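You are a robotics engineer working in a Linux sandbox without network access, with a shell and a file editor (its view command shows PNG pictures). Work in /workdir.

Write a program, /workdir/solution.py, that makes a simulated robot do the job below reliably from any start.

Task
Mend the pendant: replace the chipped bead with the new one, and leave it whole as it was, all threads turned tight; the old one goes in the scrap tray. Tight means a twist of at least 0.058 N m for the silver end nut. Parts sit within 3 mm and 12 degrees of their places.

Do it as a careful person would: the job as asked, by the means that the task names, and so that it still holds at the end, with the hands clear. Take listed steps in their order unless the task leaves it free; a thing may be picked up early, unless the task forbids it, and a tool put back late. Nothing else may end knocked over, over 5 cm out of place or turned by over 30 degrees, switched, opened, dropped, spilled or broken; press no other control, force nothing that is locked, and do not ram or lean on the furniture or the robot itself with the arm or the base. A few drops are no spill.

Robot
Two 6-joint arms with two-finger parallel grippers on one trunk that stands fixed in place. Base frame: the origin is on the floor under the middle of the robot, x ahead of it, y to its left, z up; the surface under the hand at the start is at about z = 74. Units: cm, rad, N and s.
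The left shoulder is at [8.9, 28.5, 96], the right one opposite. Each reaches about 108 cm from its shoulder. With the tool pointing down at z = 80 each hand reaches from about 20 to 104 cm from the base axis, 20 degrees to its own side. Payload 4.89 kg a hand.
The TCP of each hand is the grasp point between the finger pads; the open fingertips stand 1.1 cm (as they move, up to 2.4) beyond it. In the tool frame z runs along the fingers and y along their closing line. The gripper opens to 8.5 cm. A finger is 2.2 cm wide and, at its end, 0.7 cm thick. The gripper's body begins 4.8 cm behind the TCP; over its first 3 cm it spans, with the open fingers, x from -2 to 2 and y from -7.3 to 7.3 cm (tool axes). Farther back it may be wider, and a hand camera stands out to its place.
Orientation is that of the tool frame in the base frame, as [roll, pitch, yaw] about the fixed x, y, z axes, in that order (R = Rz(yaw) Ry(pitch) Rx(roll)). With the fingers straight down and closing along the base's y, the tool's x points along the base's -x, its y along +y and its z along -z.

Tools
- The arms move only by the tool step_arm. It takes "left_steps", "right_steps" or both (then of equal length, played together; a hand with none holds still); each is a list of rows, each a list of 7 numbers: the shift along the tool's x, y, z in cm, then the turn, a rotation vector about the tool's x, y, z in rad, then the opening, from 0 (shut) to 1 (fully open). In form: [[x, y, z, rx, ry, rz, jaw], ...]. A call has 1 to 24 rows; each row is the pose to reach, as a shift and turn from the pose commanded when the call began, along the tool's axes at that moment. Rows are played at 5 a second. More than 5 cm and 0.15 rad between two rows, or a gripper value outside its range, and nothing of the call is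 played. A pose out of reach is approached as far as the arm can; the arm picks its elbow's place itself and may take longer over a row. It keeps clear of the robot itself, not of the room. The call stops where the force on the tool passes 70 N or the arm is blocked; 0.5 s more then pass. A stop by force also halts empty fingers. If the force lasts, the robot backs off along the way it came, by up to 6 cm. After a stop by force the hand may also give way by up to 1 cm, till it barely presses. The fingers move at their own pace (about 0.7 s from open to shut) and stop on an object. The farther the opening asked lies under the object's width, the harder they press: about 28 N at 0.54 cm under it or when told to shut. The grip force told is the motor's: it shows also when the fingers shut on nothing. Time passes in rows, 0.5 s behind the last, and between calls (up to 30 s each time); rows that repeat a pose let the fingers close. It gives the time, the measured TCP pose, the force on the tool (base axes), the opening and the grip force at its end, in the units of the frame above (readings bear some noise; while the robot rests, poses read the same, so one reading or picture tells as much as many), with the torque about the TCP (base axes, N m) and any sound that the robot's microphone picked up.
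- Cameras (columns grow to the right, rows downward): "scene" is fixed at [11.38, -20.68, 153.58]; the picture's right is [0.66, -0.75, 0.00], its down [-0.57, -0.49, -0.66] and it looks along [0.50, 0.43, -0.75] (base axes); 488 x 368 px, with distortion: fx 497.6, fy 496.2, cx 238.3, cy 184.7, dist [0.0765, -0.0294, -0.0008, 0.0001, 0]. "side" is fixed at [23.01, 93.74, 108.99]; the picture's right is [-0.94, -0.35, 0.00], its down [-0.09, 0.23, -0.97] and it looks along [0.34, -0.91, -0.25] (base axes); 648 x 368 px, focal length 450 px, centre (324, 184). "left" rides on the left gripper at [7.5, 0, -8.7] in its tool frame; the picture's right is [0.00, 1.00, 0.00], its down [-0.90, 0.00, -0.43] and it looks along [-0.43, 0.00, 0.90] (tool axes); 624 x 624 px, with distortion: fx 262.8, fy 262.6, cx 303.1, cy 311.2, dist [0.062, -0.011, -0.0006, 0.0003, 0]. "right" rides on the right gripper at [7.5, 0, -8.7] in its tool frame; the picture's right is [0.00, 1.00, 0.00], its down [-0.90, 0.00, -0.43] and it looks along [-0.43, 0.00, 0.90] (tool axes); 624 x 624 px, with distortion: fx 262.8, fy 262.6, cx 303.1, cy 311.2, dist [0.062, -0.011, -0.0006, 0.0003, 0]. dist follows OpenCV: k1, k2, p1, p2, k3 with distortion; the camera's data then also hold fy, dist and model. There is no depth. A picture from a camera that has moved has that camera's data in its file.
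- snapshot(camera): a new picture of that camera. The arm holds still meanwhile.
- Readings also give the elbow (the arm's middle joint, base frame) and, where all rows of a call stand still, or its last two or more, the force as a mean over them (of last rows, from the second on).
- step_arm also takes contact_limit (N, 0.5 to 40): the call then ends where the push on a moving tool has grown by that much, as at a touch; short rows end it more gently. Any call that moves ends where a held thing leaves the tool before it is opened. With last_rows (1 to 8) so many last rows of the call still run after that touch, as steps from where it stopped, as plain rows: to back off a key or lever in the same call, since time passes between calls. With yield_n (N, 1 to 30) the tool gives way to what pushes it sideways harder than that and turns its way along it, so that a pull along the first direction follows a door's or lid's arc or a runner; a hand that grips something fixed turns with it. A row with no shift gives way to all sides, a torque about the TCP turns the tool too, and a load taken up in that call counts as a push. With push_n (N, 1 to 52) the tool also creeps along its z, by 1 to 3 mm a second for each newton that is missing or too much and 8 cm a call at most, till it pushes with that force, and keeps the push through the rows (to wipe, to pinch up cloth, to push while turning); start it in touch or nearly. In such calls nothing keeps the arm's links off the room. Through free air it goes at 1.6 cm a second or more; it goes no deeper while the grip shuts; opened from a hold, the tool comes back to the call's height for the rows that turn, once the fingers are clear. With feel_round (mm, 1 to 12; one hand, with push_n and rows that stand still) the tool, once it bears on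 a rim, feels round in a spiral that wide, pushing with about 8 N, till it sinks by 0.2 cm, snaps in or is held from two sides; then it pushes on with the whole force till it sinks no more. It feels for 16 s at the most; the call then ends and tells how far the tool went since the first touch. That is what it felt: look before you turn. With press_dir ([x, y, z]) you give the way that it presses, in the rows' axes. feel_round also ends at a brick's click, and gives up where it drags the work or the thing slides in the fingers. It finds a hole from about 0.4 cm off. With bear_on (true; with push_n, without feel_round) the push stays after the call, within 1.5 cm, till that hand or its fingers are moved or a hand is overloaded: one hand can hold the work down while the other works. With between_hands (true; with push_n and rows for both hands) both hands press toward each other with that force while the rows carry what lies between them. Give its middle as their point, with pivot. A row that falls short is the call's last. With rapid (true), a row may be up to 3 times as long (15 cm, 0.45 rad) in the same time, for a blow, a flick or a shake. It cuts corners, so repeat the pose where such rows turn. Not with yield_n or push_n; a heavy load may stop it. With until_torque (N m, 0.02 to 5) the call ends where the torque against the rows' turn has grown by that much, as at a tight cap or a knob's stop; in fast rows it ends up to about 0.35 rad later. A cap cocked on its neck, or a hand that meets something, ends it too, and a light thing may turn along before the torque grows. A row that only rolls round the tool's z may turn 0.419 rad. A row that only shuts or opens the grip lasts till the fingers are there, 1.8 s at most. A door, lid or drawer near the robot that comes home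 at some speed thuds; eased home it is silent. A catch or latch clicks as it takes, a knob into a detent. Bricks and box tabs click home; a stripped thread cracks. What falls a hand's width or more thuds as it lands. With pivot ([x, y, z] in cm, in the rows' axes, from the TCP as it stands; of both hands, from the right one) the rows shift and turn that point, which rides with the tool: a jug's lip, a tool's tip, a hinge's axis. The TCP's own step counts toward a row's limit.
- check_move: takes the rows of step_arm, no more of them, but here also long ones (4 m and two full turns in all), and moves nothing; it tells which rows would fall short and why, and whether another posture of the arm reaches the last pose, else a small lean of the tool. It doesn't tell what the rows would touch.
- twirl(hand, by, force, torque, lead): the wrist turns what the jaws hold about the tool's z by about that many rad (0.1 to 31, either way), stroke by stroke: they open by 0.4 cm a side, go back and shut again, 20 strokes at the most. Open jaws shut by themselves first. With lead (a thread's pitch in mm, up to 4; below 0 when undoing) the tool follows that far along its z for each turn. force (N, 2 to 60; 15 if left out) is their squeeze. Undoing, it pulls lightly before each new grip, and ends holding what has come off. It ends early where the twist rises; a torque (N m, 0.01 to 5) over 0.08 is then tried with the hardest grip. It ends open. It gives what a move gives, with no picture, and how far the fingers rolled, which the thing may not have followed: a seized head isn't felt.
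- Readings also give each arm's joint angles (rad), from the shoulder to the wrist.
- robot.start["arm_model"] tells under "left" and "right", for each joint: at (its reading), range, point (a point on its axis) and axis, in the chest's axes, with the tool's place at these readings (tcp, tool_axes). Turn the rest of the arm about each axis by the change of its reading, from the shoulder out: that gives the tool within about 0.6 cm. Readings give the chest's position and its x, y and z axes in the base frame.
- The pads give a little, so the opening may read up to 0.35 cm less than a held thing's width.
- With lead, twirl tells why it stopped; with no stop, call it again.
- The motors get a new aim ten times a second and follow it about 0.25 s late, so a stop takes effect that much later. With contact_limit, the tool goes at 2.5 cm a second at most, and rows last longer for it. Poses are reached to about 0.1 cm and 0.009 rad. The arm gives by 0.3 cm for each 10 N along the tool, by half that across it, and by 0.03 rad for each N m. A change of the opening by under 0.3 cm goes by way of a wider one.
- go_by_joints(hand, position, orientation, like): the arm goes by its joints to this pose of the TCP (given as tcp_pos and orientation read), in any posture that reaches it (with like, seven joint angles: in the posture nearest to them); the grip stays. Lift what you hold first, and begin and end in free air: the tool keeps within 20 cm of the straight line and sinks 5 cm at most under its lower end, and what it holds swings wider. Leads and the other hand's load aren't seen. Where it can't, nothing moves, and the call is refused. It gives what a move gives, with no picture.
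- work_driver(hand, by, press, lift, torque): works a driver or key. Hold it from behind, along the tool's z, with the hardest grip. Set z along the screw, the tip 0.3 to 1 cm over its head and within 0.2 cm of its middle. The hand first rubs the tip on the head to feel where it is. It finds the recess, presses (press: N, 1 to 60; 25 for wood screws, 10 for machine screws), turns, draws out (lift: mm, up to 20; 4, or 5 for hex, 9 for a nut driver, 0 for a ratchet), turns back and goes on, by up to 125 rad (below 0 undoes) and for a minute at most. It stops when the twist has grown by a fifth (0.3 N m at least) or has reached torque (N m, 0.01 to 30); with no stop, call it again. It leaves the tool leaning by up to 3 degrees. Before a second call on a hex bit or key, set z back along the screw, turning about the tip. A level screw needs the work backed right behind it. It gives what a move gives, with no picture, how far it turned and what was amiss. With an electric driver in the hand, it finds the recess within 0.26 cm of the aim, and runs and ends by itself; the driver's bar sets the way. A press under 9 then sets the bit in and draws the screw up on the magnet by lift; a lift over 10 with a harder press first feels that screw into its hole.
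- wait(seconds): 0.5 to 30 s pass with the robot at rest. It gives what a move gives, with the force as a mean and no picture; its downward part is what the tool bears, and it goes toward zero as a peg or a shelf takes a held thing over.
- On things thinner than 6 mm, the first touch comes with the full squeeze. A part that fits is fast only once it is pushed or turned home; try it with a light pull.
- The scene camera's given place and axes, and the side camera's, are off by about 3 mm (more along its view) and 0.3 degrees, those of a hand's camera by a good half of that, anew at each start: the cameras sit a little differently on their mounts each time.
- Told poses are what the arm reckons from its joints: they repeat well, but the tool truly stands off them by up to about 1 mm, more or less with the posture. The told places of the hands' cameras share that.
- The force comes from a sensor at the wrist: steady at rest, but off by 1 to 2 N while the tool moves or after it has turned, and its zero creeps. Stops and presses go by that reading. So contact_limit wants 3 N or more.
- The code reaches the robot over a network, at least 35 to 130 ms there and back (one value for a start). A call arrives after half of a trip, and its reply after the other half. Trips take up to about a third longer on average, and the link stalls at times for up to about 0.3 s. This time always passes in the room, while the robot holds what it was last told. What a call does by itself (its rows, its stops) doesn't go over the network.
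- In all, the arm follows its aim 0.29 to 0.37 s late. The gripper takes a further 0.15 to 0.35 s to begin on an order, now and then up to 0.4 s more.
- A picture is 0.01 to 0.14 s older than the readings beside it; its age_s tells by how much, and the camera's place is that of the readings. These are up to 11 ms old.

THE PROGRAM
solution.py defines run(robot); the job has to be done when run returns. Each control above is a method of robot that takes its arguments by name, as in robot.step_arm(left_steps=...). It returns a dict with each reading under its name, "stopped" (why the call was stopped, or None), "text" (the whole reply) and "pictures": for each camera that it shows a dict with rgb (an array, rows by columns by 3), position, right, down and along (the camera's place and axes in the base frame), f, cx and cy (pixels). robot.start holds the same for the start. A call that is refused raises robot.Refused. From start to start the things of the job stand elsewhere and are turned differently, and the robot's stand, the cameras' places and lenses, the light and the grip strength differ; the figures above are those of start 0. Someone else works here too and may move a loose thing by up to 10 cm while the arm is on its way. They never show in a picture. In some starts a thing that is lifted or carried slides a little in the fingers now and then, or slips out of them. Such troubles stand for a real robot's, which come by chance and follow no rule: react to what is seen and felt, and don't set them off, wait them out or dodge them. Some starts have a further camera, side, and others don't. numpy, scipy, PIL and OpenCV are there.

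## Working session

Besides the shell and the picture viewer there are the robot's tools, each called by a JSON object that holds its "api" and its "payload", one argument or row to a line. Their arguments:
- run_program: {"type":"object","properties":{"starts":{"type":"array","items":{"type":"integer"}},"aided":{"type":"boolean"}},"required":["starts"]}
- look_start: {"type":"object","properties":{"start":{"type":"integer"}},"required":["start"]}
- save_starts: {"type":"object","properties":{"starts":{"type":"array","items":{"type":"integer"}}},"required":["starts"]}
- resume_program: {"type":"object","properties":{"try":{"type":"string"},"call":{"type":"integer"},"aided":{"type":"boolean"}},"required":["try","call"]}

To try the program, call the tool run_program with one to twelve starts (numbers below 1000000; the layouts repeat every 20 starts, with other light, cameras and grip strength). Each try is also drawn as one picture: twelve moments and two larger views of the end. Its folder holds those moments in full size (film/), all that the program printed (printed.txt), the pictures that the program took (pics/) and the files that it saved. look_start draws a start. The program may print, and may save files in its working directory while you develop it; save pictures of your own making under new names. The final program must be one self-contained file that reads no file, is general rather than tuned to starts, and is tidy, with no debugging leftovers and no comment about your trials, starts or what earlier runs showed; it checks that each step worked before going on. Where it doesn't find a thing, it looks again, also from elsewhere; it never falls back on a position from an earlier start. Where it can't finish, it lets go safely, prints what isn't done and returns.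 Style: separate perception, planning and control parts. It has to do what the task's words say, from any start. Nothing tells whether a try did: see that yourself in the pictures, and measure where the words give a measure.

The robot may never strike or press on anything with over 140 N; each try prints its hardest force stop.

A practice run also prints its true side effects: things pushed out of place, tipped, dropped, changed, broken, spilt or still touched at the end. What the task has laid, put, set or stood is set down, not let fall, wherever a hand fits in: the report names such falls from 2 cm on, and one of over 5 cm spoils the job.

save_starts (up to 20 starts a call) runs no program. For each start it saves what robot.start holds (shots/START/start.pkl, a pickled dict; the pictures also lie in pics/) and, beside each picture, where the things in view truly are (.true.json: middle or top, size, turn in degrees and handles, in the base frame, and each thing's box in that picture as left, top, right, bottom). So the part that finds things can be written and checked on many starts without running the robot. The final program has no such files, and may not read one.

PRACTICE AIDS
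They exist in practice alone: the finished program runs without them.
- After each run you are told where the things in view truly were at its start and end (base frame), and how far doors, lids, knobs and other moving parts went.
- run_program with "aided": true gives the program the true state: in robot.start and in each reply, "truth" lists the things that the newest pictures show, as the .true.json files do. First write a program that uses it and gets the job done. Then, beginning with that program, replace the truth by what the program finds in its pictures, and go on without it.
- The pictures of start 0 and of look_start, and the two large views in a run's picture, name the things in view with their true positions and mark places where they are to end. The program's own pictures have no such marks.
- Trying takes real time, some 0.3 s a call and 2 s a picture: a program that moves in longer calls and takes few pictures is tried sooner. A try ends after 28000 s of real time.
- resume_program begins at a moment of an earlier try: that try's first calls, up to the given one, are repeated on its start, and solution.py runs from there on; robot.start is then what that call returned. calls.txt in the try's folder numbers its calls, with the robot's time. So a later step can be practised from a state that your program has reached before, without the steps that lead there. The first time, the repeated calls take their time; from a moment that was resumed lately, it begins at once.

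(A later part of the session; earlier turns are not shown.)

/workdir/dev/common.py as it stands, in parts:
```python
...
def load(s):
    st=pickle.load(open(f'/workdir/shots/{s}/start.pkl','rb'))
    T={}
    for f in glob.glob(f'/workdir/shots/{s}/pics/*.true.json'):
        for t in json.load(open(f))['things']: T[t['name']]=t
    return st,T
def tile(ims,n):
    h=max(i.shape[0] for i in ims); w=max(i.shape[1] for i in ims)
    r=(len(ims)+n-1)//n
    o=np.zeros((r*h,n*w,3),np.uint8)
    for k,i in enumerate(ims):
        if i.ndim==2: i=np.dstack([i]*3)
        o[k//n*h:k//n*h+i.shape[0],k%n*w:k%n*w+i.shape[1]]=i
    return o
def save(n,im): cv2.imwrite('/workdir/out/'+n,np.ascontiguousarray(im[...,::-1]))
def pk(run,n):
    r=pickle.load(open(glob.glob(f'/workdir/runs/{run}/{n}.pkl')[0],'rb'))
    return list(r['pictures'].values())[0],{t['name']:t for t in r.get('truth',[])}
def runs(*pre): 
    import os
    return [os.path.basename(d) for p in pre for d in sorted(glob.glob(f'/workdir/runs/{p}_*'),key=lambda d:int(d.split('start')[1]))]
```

```bash
cd /workdir; ls; ls dev runs; cat dev/lib0.py; cat dev/per.py; cat dev/t7.py; cat dev/common.py
```

```text
dev
out
pics
runs
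shots
solution.py
start0
dev:
common.py
lib0.py
per.py
t1.py
t2.py
t3.py
t4.py
t5.py
t6.py
t7.py

runs:
002_start0
003_start0
004_start0
005_start0
006_start0
007_start0
008_start0
009_start1
009_start2
009_start3
009_start4
009_start5
009_start6
010_start10
010_start11
010_start12
010_start13
010_start14
010_start15
010_start16
010_start22
010_start26
010_start7
010_start8
010_start9
011_start10
011_start4
import numpy as np, cv2, pickle
from scipy.spatial.transform import Rotation as Rot
DOWN=np.diag([-1.,1.,-1.])
def Rz(a): return Rot.from_rotvec([0,0,a]).as_matrix()
def Ry(a): return Rot.from_rotvec([0,a,0]).as_matrix()
def Rx(a): return Rot.from_rotvec([a,0,0]).as_matrix()
class Arm:
    def __init__(s,robot,side):
        s.r=robot; s.side=side; s.last=robot.start; s.sync(); s.jaw=min(1,s.last[side+'_opening']/8.5)
    def meas(s):
        return np.array(s.last[s.side+'_tcp_pos'],float),Rot.from_euler('xyz',s.last[s.side+'_orientation']).as_matrix()
    def sync(s): s.p,s.R=s.meas()
    def show(s,tag=''):
        l=s.last;d=s.side
        extra=[x for x in l['text'].split('\n') if not x.startswith(('left_','right_','chest','time','left joints','right joints'))]
        print(tag,'t',l['time'],'p',l[d+'_tcp_pos'],'cmd',np.round(s.p,2),'o',l[d+'_orientation'],'F',l[d+'_force'],'T',l[d+'_ft_torque'],'op',l[d+'_opening'],l[d+'_finger_force'],'|',[e[:150] for e in extra])
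    def rows(s,rows,**k):
        s.last=s.r.step_arm(**{s.side+'_steps':[[float(x) for x in r] for r in rows]},**k); return s.last
    def go(s,p=None,R=None,jaw=None,step=3.,hold=0,tag='go',**k):
        p=s.p if p is None else np.array(p,float); R=s.R if R is None else R
        if jaw is not None: s.jaw=jaw
        while True:
            d=s.R.T@(p-s.p); w=Rot.from_matrix(s.R.T@R).as_rotvec()
            n=max(1,int(np.ceil(max(np.linalg.norm(d)/step,np.linalg.norm(w)/.12)-1e-6)))
            m=min(n,24-hold)
            rows=[[*(d*i/n),*(w*i/n),s.jaw] for i in range(1,m+1)]
            rows+= [rows[-1]]*hold
            s.rows(rows,**k)
            s.p=s.p+s.R@d*m/n; s.R=s.R@Rot.from_rotvec(w*m/n).as_matrix()
            if s.last['stopped']:
                s.show(tag); s.sync(); return s.last
            if m==n: break
        s.show(tag); return s.last
    def snap(s,name=None,cam=None):
        r=s.r.snapshot(camera=cam or s.side)
        if name: pickle.dump(r,open(name+'.pkl','wb'))
        return r
def truth(r): 
    t=r['truth']
    if isinstance(t,dict): t=t.get('things',t)
    return {x['name']:x for x in t}
def tr(L,name,*names):
    r=L.snap(name); T=truth(r)
    for n in names:
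        t=T.get(n); print('   TRUE',n,t and (t['centre'],t['yaw'],t['tilt'],t['foot_top_z']))
def tt(L,*names):
    T=truth(L.last)
    print('   TRUE',[(n[:6],T[n]['centre'],T[n]['yaw'],T[n]['tilt']) for n in names if n in T])
    return T
def quiet(L):
    def show(tag=''):
        l=L.last;d=L.side
        extra=[x[:170] for x in l['text'].split('\n') if not x.startswith(('left','right','chest','time'))]
        if tag!='go' or extra: print(tag,l['time'],l[d+'_tcp_pos'],'yaw',l[d+'_orientation'][2],'F',l[d+'_force'],'T',l[d+'_ft_torque'],'op',l[d+'_opening'],l[d+'_finger_force'],extra or '')
    L.show=show
def fine(L,p):
    p=np.array(p,float); L.go(p)
    for i in range(3):
        e=p-L.meas()[0]
        if np.abs(e[:2]).max()<.016: break
        L.go(L.p+e)
    print('fine',i,np.round(p-L.meas()[0],2),np.round(L.p-p,2))
import cv2
import numpy as np
from scipy import optimize
from scipy.spatial.transform import Rotation
UP = np.array([0.0, 0.0, 1.0])
def rounded(radius, half_height, corner):
    turn = np.linspace(0, np.pi / 2, 7)
    top = np.c_[radius - corner + corner * np.cos(turn), half_height - corner + corner * np.sin(turn)]
    return np.r_[top, top * [1, -1]]
def domed(radius, half_height, shoulder, dr):
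    turn = np.linspace(0, np.pi / 2, 12)
    dome = np.c_[dr * np.cos(turn), shoulder + (half_height - shoulder) * np.sin(turn)]
    return np.r_[dome, [[radius, shoulder], [radius, .05 - half_height], [radius - .05, -half_height]]]
BEAD = rounded(0.9, 0.65, 0.28)
NUT = domed(0.75, 0.85, 0.05, .7)
def unit(v):
    return v / np.maximum(np.linalg.norm(v, axis=-1, keepdims=True), 1e-9)
class View:
    def __init__(self, picture, shift=(0, 0, 0)):
        self.axes = np.array([picture[k] for k in ("right", "down", "along")], float)
        self.told = np.array(picture["position"], float)
        self.mount(shift)
        self.focal = np.array([picture["f"], picture.get("fy", picture["f"])])
        self.middle = np.array([picture["cx"], picture["cy"]])
        self.dist = np.array(picture.get("dist", np.zeros(5)), float)
        self.rgb = picture["rgb"]
        rgb = cv2.GaussianBlur(picture["rgb"].astype(np.float32), (0, 0), 0.7)
        self.tone = np.sqrt(rgb + 4)
    def mount(self, shift):
        self.eye = self.told + np.asarray(shift) @ self.axes
    def project(self, points):
        q = (points - self.eye) @ self.axes.T
        x, y = np.moveaxis(np.clip(q[..., :2] / np.maximum(q[..., 2:], 1e-3), -1.5, 1.5), -1, 0)
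        k1, k2, p1, p2, k3 = self.dist
        r2 = x * x + y * y
        k = 1 + r2 * (k1 + r2 * (k2 + r2 * k3))
        bent = np.stack([x * k + 2 * p1 * x * y + p2 * (r2 + 2 * x * x), y * k + 2 * p2 * x * y + p1 * (r2 + 2 * y * y)], -1)
        return bent * self.focal + self.middle
    def sample(self, image, points):
        px = self.project(points).astype(np.float32)
        flat = px.reshape(-1, 2)
        grid = np.resize(flat, (len(flat) // 256 + 1, 256, 2))
        values = cv2.remap(image, grid, None, cv2.INTER_LINEAR, borderMode=cv2.BORDER_REPLICATE)
        return values.reshape((-1,) + image.shape[2:])[:len(flat)].reshape(px.shape[:-1] + image.shape[2:])
def outline(view, profile, centres, axes, count=40):
    centres, axes = centres[..., None, :], axes[..., None, :]
    distance = np.linalg.norm(centres - view.eye, axis=-1, keepdims=True)
    ray = (centres - view.eye) / distance
    across = unit(np.cross(view.axes[1], ray))
    turn = np.linspace(0, 2 * np.pi, count, endpoint=False)[:, None]
    outward = np.cos(turn) * across + np.sin(turn) * np.cross(ray, across)
    normal = outward - 0.9 / distance * ray
    along = np.sum(normal * axes, -1, keepdims=True)
    radial = normal - along * axes
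    reach = np.linalg.norm(radial, axis=-1, keepdims=True) * profile[:, 0] + along * profile[:, 1]
    corner = profile[np.argmax(reach, -1)]
    return centres + corner[..., :1] * unit(radial) + corner[..., 1:] * axes, outward * distance / view.focal[0]
def edges(view, points, pixel, width=1.0, sat=1.5):
    step = np.linalg.norm(view.sample(view.tone, points + width * pixel) - view.sample(view.tone, points - width * pixel), axis=-1)
    return step / (step + sat)
def stack_score(view, foot, width=1.0, BEAD=BEAD, NUT=NUT, z0=4.54, zn=11.24):
    pts, px = outline(view, BEAD, foot + np.outer(z0 + 1.3 * np.arange(5), UP), UP)
    w = np.clip(.5 - unit(px)[..., 2] * 6, 0, 1)
    p2, x2 = outline(view, NUT, foot + zn * UP, UP)
    return (np.sum(edges(view, pts, px, width) * w) + edges(view, p2, x2, width).sum()) / (w.sum() + 40)
def draw(view, pts, c, h=60, z=4):
    u, v = np.round(view.project(c)).astype(int)
    im = cv2.resize(np.pad(view.rgb, ((h, h), (h, h), (0, 0)))[v:v + 2 * h, u:u + 2 * h], None, fx=z, fy=z, interpolation=cv2.INTER_CUBIC)
    for q in view.project(pts).reshape(-1, 2):
        cv2.circle(im, tuple(np.round((q - [u - h, v - h] + .5) * z - .5).astype(int).tolist()), 1, (255, 255, 0), -1)
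    return im
def grid(reach, step):
    t = np.arange(-reach, reach + step / 2, step)
    x, y = np.meshgrid(t, t, indexing="ij")
    return np.stack([x, y, 0 * x], -1).reshape(-1, 3)
def stack_outline(view, foot, BEAD=BEAD, NUT=NUT, z0=4.54, zn=11.24, ks=(0,1,2,4)):
    pts, px = outline(view, BEAD, foot + np.outer(z0 + 1.3 * np.array(ks), UP), UP)
    m = unit(px)[..., 2] < .03
    p2, x2 = outline(view, NUT, foot + zn * UP, UP)
    return np.r_[pts[m], p2], np.r_[px[m], x2]
def slide(view, fn, c, stages):
    for reach, step, w in stages:
        pts, px = fn(view, c); g = grid(reach, step)
        s = edges(view, pts + g[:, None], px, w).mean(-1); c = c + g[s.argmax()]
    return c, s.max()
from common import *
from per import *
D=[];res=[]
for r in runs('009','010'):
    V=[View(pk(r,n)[0]) for n in ('p0','p1','p2')]; T=pk(r,'s0')[1]
    c=np.r_[T['purple bead']['centre'][:2],74]
    A=[slide(v,stack_outline,c,[(.8,.05,1.5),(.06,.01,1)]) for v in V]
    M=[];y=[]
    for v,(a,s) in zip(V,A):
        D.append((v,a))
        m=a+8.5*UP; ray=unit(m-v.eye); Pm=np.eye(3)-np.outer(ray,ray)
        M.append(np.c_[Pm[:,:2],-Pm@v.axes[:2].T]); y.append(Pm@(a-c))
    x,rs=np.linalg.lstsq(np.vstack(M),np.concatenate(y))[:2]
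    v=View(pk(r,'p0')[0],[*x[2:],0])
    g=v.rgb.astype(float).sum(2)
    tipc=np.mean([np.sum(np.arange(325,355)*(d:=np.maximum(-np.diff(g[325:356,u0:u0+6].mean(1))-5,0))**2)/np.sum(d**2)+.5 for u0 in (267,335)])
    prof=np.diff(g[345:349,250:360].mean(0)); 
    l=np.maximum(prof[20:38]-8,0)**2; rr=np.maximum(-prof[72:90]-8,0)**2
    mid=(np.sum(np.arange(270,288)*l)/l.sum()+np.sum(np.arange(322,340)*rr)/rr.sum())/2+.5
    Rt=v.axes.T@np.array([[0,1,0],[-.9032,0,-.4293],[-.4293,0,.9032]])
    pred=v.project(v.told+Rt@(np.array([1.1,0,2.35])-[7.5,0,-8.7]))
    be=[]
    for i in range(3):
        p,T=pk(r,'b%d'%i); vb=View(p,[*x[2:],0]); b=np.array(T['new bead']['centre']); b[2]=74.65
        be.append(slide(vb,lambda v,c:outline(v,BEAD,c,UP),b,[(.6,.05,1.5),(.06,.01,1)])[0]-b)
    print(r[9:],np.round(x,2),np.round(np.sqrt(rs),2),np.round([s for a,s in A],2),'tip resid',np.round([mid,tipc]-pred,1),'bead',np.round(np.mean(be,0)[:2]-x[:2],2))
    res.append([mid,tipc]-pred)
print(np.mean(res,0),np.std(res,0))
def sc(q):
    B=rounded(q[0],.65,q[1]); N=domed(q[2],q[3],q[4],q[5])
    return -np.mean([slide(v,lambda v,c:stack_outline(v,c,B,N,4.54,q[6]),a,[(.04,.02,1)])[1] for v,a in D[::2]])
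q=np.array([.9,.28,.75,.85,.05,.7,11.24]); print(sc(q))
o=optimize.minimize(sc,q,method='Nelder-Mead',options=dict(initial_simplex=np.r_[[q],q+np.eye(7)*.04],maxfev=400)); print(np.round(o.x,3),o.fun)
import pickle, json, glob, numpy as np, cv2
def load(s):
    st=pickle.load(open(f'/workdir/shots/{s}/start.pkl','rb'))
    T={}
    for f in glob.glob(f'/workdir/shots/{s}/pics/*.true.json'):
        for t in json.load(open(f))['things']: T[t['name']]=t
    return st,T
def tile(ims,n):
    h=max(i.shape[0] for i in ims); w=max(i.shape[1] for i in ims)
    r=(len(ims)+n-1)//n
    o=np.zeros((r*h,n*w,3),np.uint8)
    for k,i in enumerate(ims):
        if i.ndim==2: i=np.dstack([i]*3)
        o[k//n*h:k//n*h+i.shape[0],k%n*w:k%n*w+i.shape[1]]=i
    return o
def save(n,im): cv2.imwrite('/workdir/out/'+n,np.ascontiguousarray(im[...,::-1]))
def pk(run,n):
    r=pickle.load(open(glob.glob(f'/workdir/runs/{run}/{n}.pkl')[0],'rb'))
    return list(r['pictures'].values())[0],{t['name']:t for t in r.get('truth',[])}
def runs(*pre): 
    import os
    return [os.path.basename(d) for p in pre for d in sorted(glob.glob(f'/workdir/runs/{p}_*'),key=lambda d:int(d.split('start')[1]))]
```

```bash
cd /workdir; cat solution.py; cat dev/t3.py; cat dev/t5.py; ls shots/0 shots/0/pics; cat shots/0/pics/*left.true.json
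```

```text
import numpy as np, cv2, pickle
from scipy.spatial.transform import Rotation as Rot
DOWN=np.diag([-1.,1.,-1.])
def Rz(a): return Rot.from_rotvec([0,0,a]).as_matrix()
def Ry(a): return Rot.from_rotvec([0,a,0]).as_matrix()
def Rx(a): return Rot.from_rotvec([a,0,0]).as_matrix()
class Arm:
    def __init__(s,robot,side):
        s.r=robot; s.side=side; s.last=robot.start; s.sync(); s.jaw=min(1,s.last[side+'_opening']/8.5)
    def meas(s):
        return np.array(s.last[s.side+'_tcp_pos'],float),Rot.from_euler('xyz',s.last[s.side+'_orientation']).as_matrix()
    def sync(s): s.p,s.R=s.meas()
    def show(s,tag=''):
        l=s.last;d=s.side
        extra=[x for x in l['text'].split('\n') if not x.startswith(('left_','right_','chest','time','left joints','right joints'))]
        print(tag,'t',l['time'],'p',l[d+'_tcp_pos'],'cmd',np.round(s.p,2),'o',l[d+'_orientation'],'F',l[d+'_force'],'T',l[d+'_ft_torque'],'op',l[d+'_opening'],l[d+'_finger_force'],'|',[e[:150] for e in extra])
    def rows(s,rows,**k):
        s.last=s.r.step_arm(**{s.side+'_steps':[[float(x) for x in r] for r in rows]},**k); return s.last
    def go(s,p=None,R=None,jaw=None,step=3.,hold=0,tag='go',**k):
        p=s.p if p is None else np.array(p,float); R=s.R if R is None else R
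        if jaw is not None: s.jaw=jaw
        while True:
            d=s.R.T@(p-s.p); w=Rot.from_matrix(s.R.T@R).as_rotvec()
            n=max(1,int(np.ceil(max(np.linalg.norm(d)/step,np.linalg.norm(w)/.12)-1e-6)))
            m=min(n,24-hold)
            rows=[[*(d*i/n),*(w*i/n),s.jaw] for i in range(1,m+1)]
            rows+= [rows[-1]]*hold
            s.rows(rows,**k)
            s.p=s.p+s.R@d*m/n; s.R=s.R@Rot.from_rotvec(w*m/n).as_matrix()
            if s.last['stopped']:
                s.show(tag); s.sync(); return s.last
            if m==n: break
        s.show(tag); return s.last
    def snap(s,name=None,cam=None):
        r=s.r.snapshot(camera=cam or s.side)
        if name: pickle.dump(r,open(name+'.pkl','wb'))
        return r
def truth(r): 
    t=r['truth']
    if isinstance(t,dict): t=t.get('things',t)
    return {x['name']:x for x in t}
def tr(L,name,*names):
    r=L.snap(name); T=truth(r)
    for n in names:
        t=T.get(n); print('   TRUE',n,t and (t['centre'],t['yaw'],t['tilt'],t['foot_top_z']))
def tt(L,*names):
    T=truth(L.last)
    print('   TRUE',[(n[:6],T[n]['centre'],T[n]['yaw'],T[n]['tilt']) for n in names if n in T])
    return T
def quiet(L):
    def show(tag=''):
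        l=L.last;d=L.side
        extra=[x[:170] for x in l['text'].split('\n') if not x.startswith(('left','right','chest','time'))]
        if tag!='go' or extra: print(tag,l['time'],l[d+'_tcp_pos'],'yaw',l[d+'_orientation'][2],'F',l[d+'_force'],'T',l[d+'_ft_torque'],'op',l[d+'_opening'],l[d+'_finger_force'],extra or '')
    L.show=show
def fine(L,p):
    p=np.array(p,float); L.go(p)
    for i in range(3):
        e=p-L.meas()[0]
        if np.abs(e[:2]).max()<.016: break
        L.go(L.p+e)
    print('fine',i,np.round(p-L.meas()[0],2),np.round(L.p-p,2))
def run(robot):
    L=Arm(robot,'left'); L.show=lambda tag='':None
    c=np.array([45,10,95.]); L.go(c,DOWN)
    def e(): return ' '.join('%3d'%x for x in np.round((L.meas()[0]-c)*100))
    for ax in (0,1):
        out=[]
        for d in [.04,.08,.12,.16,.2,.16,.12,.08,.04,0,-.04,-.08]:
            L.go(c+np.eye(3)[ax]*d); out.append('%d:%s'%(d*100,e()))
        print('|'.join(out))
    for mode in (0,1,2):
        out=[]
        for a in np.arange(6)*1.05:
            d=np.array([np.cos(a),np.sin(a),0])*4
            L.go(c+d+[0,0,1]); L.go(c+[0,0,1])
            if mode==0: L.go(c,step=.5)
            elif mode==1: L.go(c,step=.5,hold=10)
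            else:
                L.go(c,step=.5); L.rows([[r*(-1)**i,r*(-1)**i,0,0,0,0,1] for i,r in enumerate(np.linspace(.25,0,11)) for k in (0,1)])
            out.append(e())
        print(mode,'|'.join(out))
from common import *
import sys
run,names=sys.argv[1],sys.argv[2].split(',')
x0,y0,x1,y1,z,n=map(int,sys.argv[3:9])
def g(n):
    p=pickle.load(open(glob.glob(f'/workdir/runs/{run}*/{n}.pkl')[0],'rb'))['pictures']
    return list(p.values())[0]['rgb']
save('a.png',tile([cv2.resize(g(k)[y0:y1,x0:x1],None,fx=z,fy=z,interpolation=cv2.INTER_CUBIC) for k in names],n))
from common import *
def proj(p,P):
    d=np.array(P)-p['position']; q=np.array([d@p['right'],d@p['down'],d@p['along']]); x,y=q[:2]/q[2]; r=x*x+y*y; k=1+p['dist'][0]*r+p['dist'][1]*r*r
    return int(round(p['cx']+p['f']*x*k)),int(round(p['cy']+p['fy']*y*k))
ims=[]
for r in runs('009','010'):
    p,T=pk(r,'s0'); im=cv2.GaussianBlur(p['rgb'].astype(np.float32),(0,0),1.)
    L=np.log(im+8); a=L[...,0]-L[...,1]; b=L[...,2]-L[...,1]
    m=(a<-.04)&(b<-.04)&(im[...,1]>60); m[335:]=0
    a0,b0,g0=np.median(a[m]),np.median(b[m]),np.median(L[...,1][m]); a-=a0;b-=b0
    def at(n,dz=0,dx=0):
        if n not in T: return ''
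        u,v=proj(p,np.array(T[n]['centre'])+[dx,0,dz])
        if not(0<=u<624 and 0<=v<624): return ''
        return '%s %.2f %.2f %.1f|'%(n[:3],a[v,u],b[v,u],L[v,u,1]-g0)
    print(r[9:],'%.2f %.2f %3.0f sd %.3f %.3f'%(a0,b0,np.exp(g0),a[m].std(),b[m].std()),at('new bead',.6,-.5),at('purple bead',.3,-.85),at('scrap tray'),at('bead board',0,1),at('silver end nut',.6,-.3))
    if len(ims)<9: ims.append(np.clip(np.dstack([128+a*500,128+(L[...,1]-g0)*100,128+b*500]),0,255).astype(np.uint8)[:400])
save('a.png',tile(ims,3))
shots/0:
pics
start.pkl

shots/0/pics:
000_left.json
000_left.png
000_left.true.json
000_right.json
000_right.png
000_right.true.json
000_scene.json
000_scene.png
000_scene.true.json
000_side.json
000_side.png
000_side.true.json
{"time_s": 0.0, "things": [{"name": "red bead", "centre": [51.0, 16.0, 78.5], "size": [1.8, 1.7, 1.3], "yaw": -90.0, "tilt": 0, "foot_top_z": [77.9, 79.2], "box": [95, 200, 114, 218]}, {"name": "orange bead", "centre": [51.0, 16.0, 79.8], "size": [1.8, 1.7, 1.3], "yaw": -90.0, "tilt": 0, "foot_top_z": [79.2, 80.5], "box": [86, 201, 105, 220]}, {"name": "green bead", "centre": [51.0, 16.0, 81.1], "size": [1.8, 1.7, 1.3], "yaw": -90.0, "tilt": 0, "foot_top_z": [80.5, 81.8], "box": [76, 201, 98, 221]}, {"name": "new bead", "centre": [53.3, 46.3, 74.6], "size": [1.8, 1.7, 1.3], "yaw": -14.0, "tilt": 0, "foot_top_z": [74.0, 75.3], "box": [351, 220, 366, 235]}, {"name": "purple bead", "centre": [51.0, 16.0, 83.7], "size": [1.8, 1.7, 1.3], "yaw": -90.0, "tilt": 0, "foot_top_z": [83.1, 84.4], "box": [50, 203, 78, 224]}, {"name": "silver end nut", "centre": [51.0, 16.0, 85.2], "size": [1.5, 1.4, 1.7], "yaw": -90.0, "tilt": 0, "foot_top_z": [84.4, 86.1], "box": [37, 205, 66, 225]}, {"name": "chipped bead", "centre": [51.0, 16.0, 82.4], "size":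 [1.8, 1.7, 1.3], "yaw": -90.0, "tilt": 0, "foot_top_z": [81.8, 83.1], "box": [68, 202, 89, 224]}, {"name": "barp scrap", "top": [47.2, 7.1, 74.4], "size": [9.4, 6.9], "yaw": -38.0}, {"name": "bead board", "centre": [50.0, 33.0, 75.0], "size": [15.0, 5.0, 2.0], "yaw": -90.0, "tilt": 0, "foot_top_z": [74.0, 76.0], "box": [193, 177, 316, 222]}, {"name": "pendant bar", "centre": [51.0, 16.0, 80.5], "size": [1.6, 1.6, 9.1], "yaw": -90.0, "tilt": 0, "foot_top_z": [76.0, 85.1], "box": [106, 201, 114, 215]}, {"name": "leaflet", "centre": [82.4, 20.9, 87.3], "size": [42.0, 19.3, 26.5], "yaw": -94.0, "tilt": 0, "foot_top_z": [74.0, 100.5], "box": [-26, 341, 328, 640]}, {"name": "red carnelian stone", "centre": [53.0, 67.0, 74.8], "size": [2.6, 2.6, 1.5], "yaw": -90.0, "tilt": 0, "foot_top_z": [74.0, 75.5], "box": [507, 211, 535, 233]}, {"name": "scrap tray", "centre": [47.2, 7.1, 75.1], "size": [10.0, 7.5, 2.2], "yaw": -38.0, "tilt": 0, "foot_top_z": [74.0, 76.2], "box": [-24, 102, 84, 225]}, {"name": "purple amethyst stone", "centre": [45.0, 67.0, 74.7], "size": [1.8, 1.8, 1.4], "yaw": -90.0, "tilt": 0, "foot_top_z": [74.0, 75.4], "box": [535, 138, 561, 158]}, {"name": "teal turquoise stone", "centre": [59.0, 73.0, 74.7], "size": [2.2, 2.2, 1.5], "yaw": -90.0, "tilt": 0, "foot_top_z": [74.0, 75.5], "box": [538, 258, 563, 276]}]}
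```

View /workdir/start0/pics/000_scene.png

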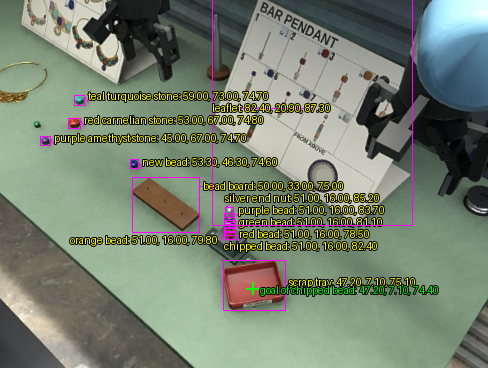

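```bash
cd /workdir/dev; cat > t8.py <<'E'
from common import *
ims=[]
for s in range(20):
    st,T=load(s)
    f=lambda n:(np.round(T[n]['centre'][:2],0).tolist(),T[n]['yaw']) if n in T else None
    print(s,list(st['pictures']),'L',np.round(st['left_tcp_pos']),'R',np.round(st['right_tcp_pos']),'P',f('pendant bar'),'N',f('new bead')[0],'tray',f('scrap tray'),'leaf',f('leaflet'))
    ims.append(st['pictures']['scene']['rgb'])
save('a.png',tile(ims[:12],4))
save('b.png',tile([pk(r,'s0')[0]['rgb'][:400] for r in runs('009','010')[:9]],3))
print(st.keys())
E
python3 t8.py
```

```text
0 ['scene', 'right', 'left', 'side'] L [ 56.  39. 103.] R [ 55.  -9. 111.] P ([51.0, 16.0], -90.0) N [53.0, 46.0] tray ([47.0, 7.0], -38.0) leaf ([82.0, 21.0], -94.0)
1 ['scene', 'right', 'left', 'side'] L [ 52.  35. 108.] R [ 55.  -9. 110.] P None N [53.0, 5.0] tray ([50.0, -8.0], -90.0) leaf ([75.0, 22.0], -108.0)
2 ['scene', 'right', 'left', 'side'] L [ 43.  46. 103.] R [ 56.   3. 107.] P None N [48.0, 17.0] tray ([40.0, 2.0], -90.0) leaf ([63.0, 16.0], -91.0)
3 ['scene', 'right', 'left', 'side'] L [ 62.  31. 111.] R [ 67. -21. 105.] P ([51.0, 11.0], -90.0) N [59.0, 35.0] tray ([50.0, -8.0], -90.0) leaf ([70.0, -2.0], -103.0)
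4 ['scene', 'right', 'left', 'side'] L [ 50.  26. 112.] R [ 52. -21. 110.] P None N [52.0, 11.0] tray ([51.0, -7.0], 17.0) leaf ([76.0, 0.0], -110.0)
5 ['scene', 'right', 'left', 'side'] L [ 53.  34. 106.] R [ 54. -13. 106.] P None N [56.0, 18.0] tray ([49.0, -3.0], -21.0) leaf ([82.0, 16.0], -103.0)
6 ['scene', 'right', 'left', 'side'] L [ 47.  48. 106.] R [ 47.  -0. 111.] P None N [52.0, 13.0] tray ([50.0, 2.0], -90.0) leaf ([67.0, 32.0], -90.0)
7 ['scene', 'right', 'left', 'side'] L [ 60.  49. 110.] R [ 55.  -8. 111.] P None N [48.0, 33.0] tray ([40.0, -8.0], -90.0) leaf ([68.0, 10.0], -96.0)
8 ['scene', 'right', 'left', 'side'] L [ 55.  31. 110.] R [ 64. -20. 106.] P ([41.0, 6.0], -90.0) N [40.0, -2.0] tray ([40.0, -13.0], -90.0) leaf ([64.0, -2.0], -90.0)
9 ['scene', 'right', 'left', 'side'] L [ 49.  37. 105.] R [ 54. -15. 113.] P ([41.0, 11.0], -90.0) N [35.0, 9.0] tray ([40.0, -8.0], -90.0) leaf ([62.0, 23.0], -82.0)
10 ['scene', 'right', 'left', 'side'] L [ 54.  16. 105.] R [ 52. -20. 113.] P None N [44.0, 2.0] tray ([50.0, -18.0], -90.0) leaf ([74.0, -6.0], -95.0)
11 ['scene', 'right', 'left', 'side'] L [ 49.  41. 111.] R [ 54. -15. 108.] P None N [51.0, 28.0] tray ([45.0, 1.0], -19.0) leaf ([63.0, 6.0], -90.0)
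12 ['scene', 'right', 'left', 'side'] L [ 49.  44. 108.] R [ 55.  -8. 105.] P None N [42.0, 19.0] tray ([58.0, 24.0], -93.0) leaf ([83.0, 18.0], -80.0)
13 ['scene', 'right', 'left', 'side'] L [ 68.  40. 103.] R [ 53. -17. 113.] P None N [36.0, 27.0] tray ([45.0, -13.0], -90.0) leaf ([67.0, 8.0], -103.0)
14 ['scene', 'right', 'left', 'side'] L [ 59.  36. 111.] R [ 63. -17. 105.] P ([41.0, 11.0], -90.0) N [35.0, 36.0] tray ([40.0, -8.0], -90.0) leaf ([61.0, 22.0], -97.0)
15 ['scene', 'right', 'left', 'side'] L [ 51.  24. 107.] R [ 54. -15. 105.] P None N [51.0, 32.0] tray ([55.0, 3.0], 151.0) leaf ([78.0, 5.0], -85.0)
16 ['scene', 'right', 'left', 'side'] L [ 61.  34. 114.] R [ 55. -10. 112.] P None N [49.0, 26.0] tray ([40.0, -8.0], -90.0) leaf ([70.0, 14.0], -78.0)
17 ['scene', 'right', 'left', 'side'] L [ 59.  52. 108.] R [ 54. -14. 107.] P ([51.0, 16.0], -90.0) N [58.0, 39.0] tray ([50.0, -3.0], -90.0) leaf ([69.0, 12.0], -88.0)
18 ['scene', 'right', 'left', 'side'] L [ 58.  35. 104.] R [ 53. -17. 103.] P ([46.0, 11.0], -90.0) N [55.0, 15.0] tray ([45.0, -8.0], -90.0) leaf ([75.0, 11.0], -102.0)
19 ['scene', 'right', 'left', 'side'] L [ 61.  42. 109.] R [ 55. -10. 107.] P ([46.0, 11.0], -90.0) N [51.0, 2.0] tray ([45.0, -8.0], -90.0) leaf ([67.0, 0.0], -98.0)
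dict_keys(['stopped', 'text', 'time', 'left_tcp_pos', 'left_orientation', 'left_force', 'left_ft_torque', 'left_opening', 'left_finger_force', 'left_joint angles', 'left_elbow', 'right_tcp_pos', 'right_orientation', 'right_force', 'right_ft_torque', 'right_opening', 'right_finger_force', 'right_joint angles', 'right_elbow', 'chest position', 'chest axes', 'pictures', 'arm_model'])
```

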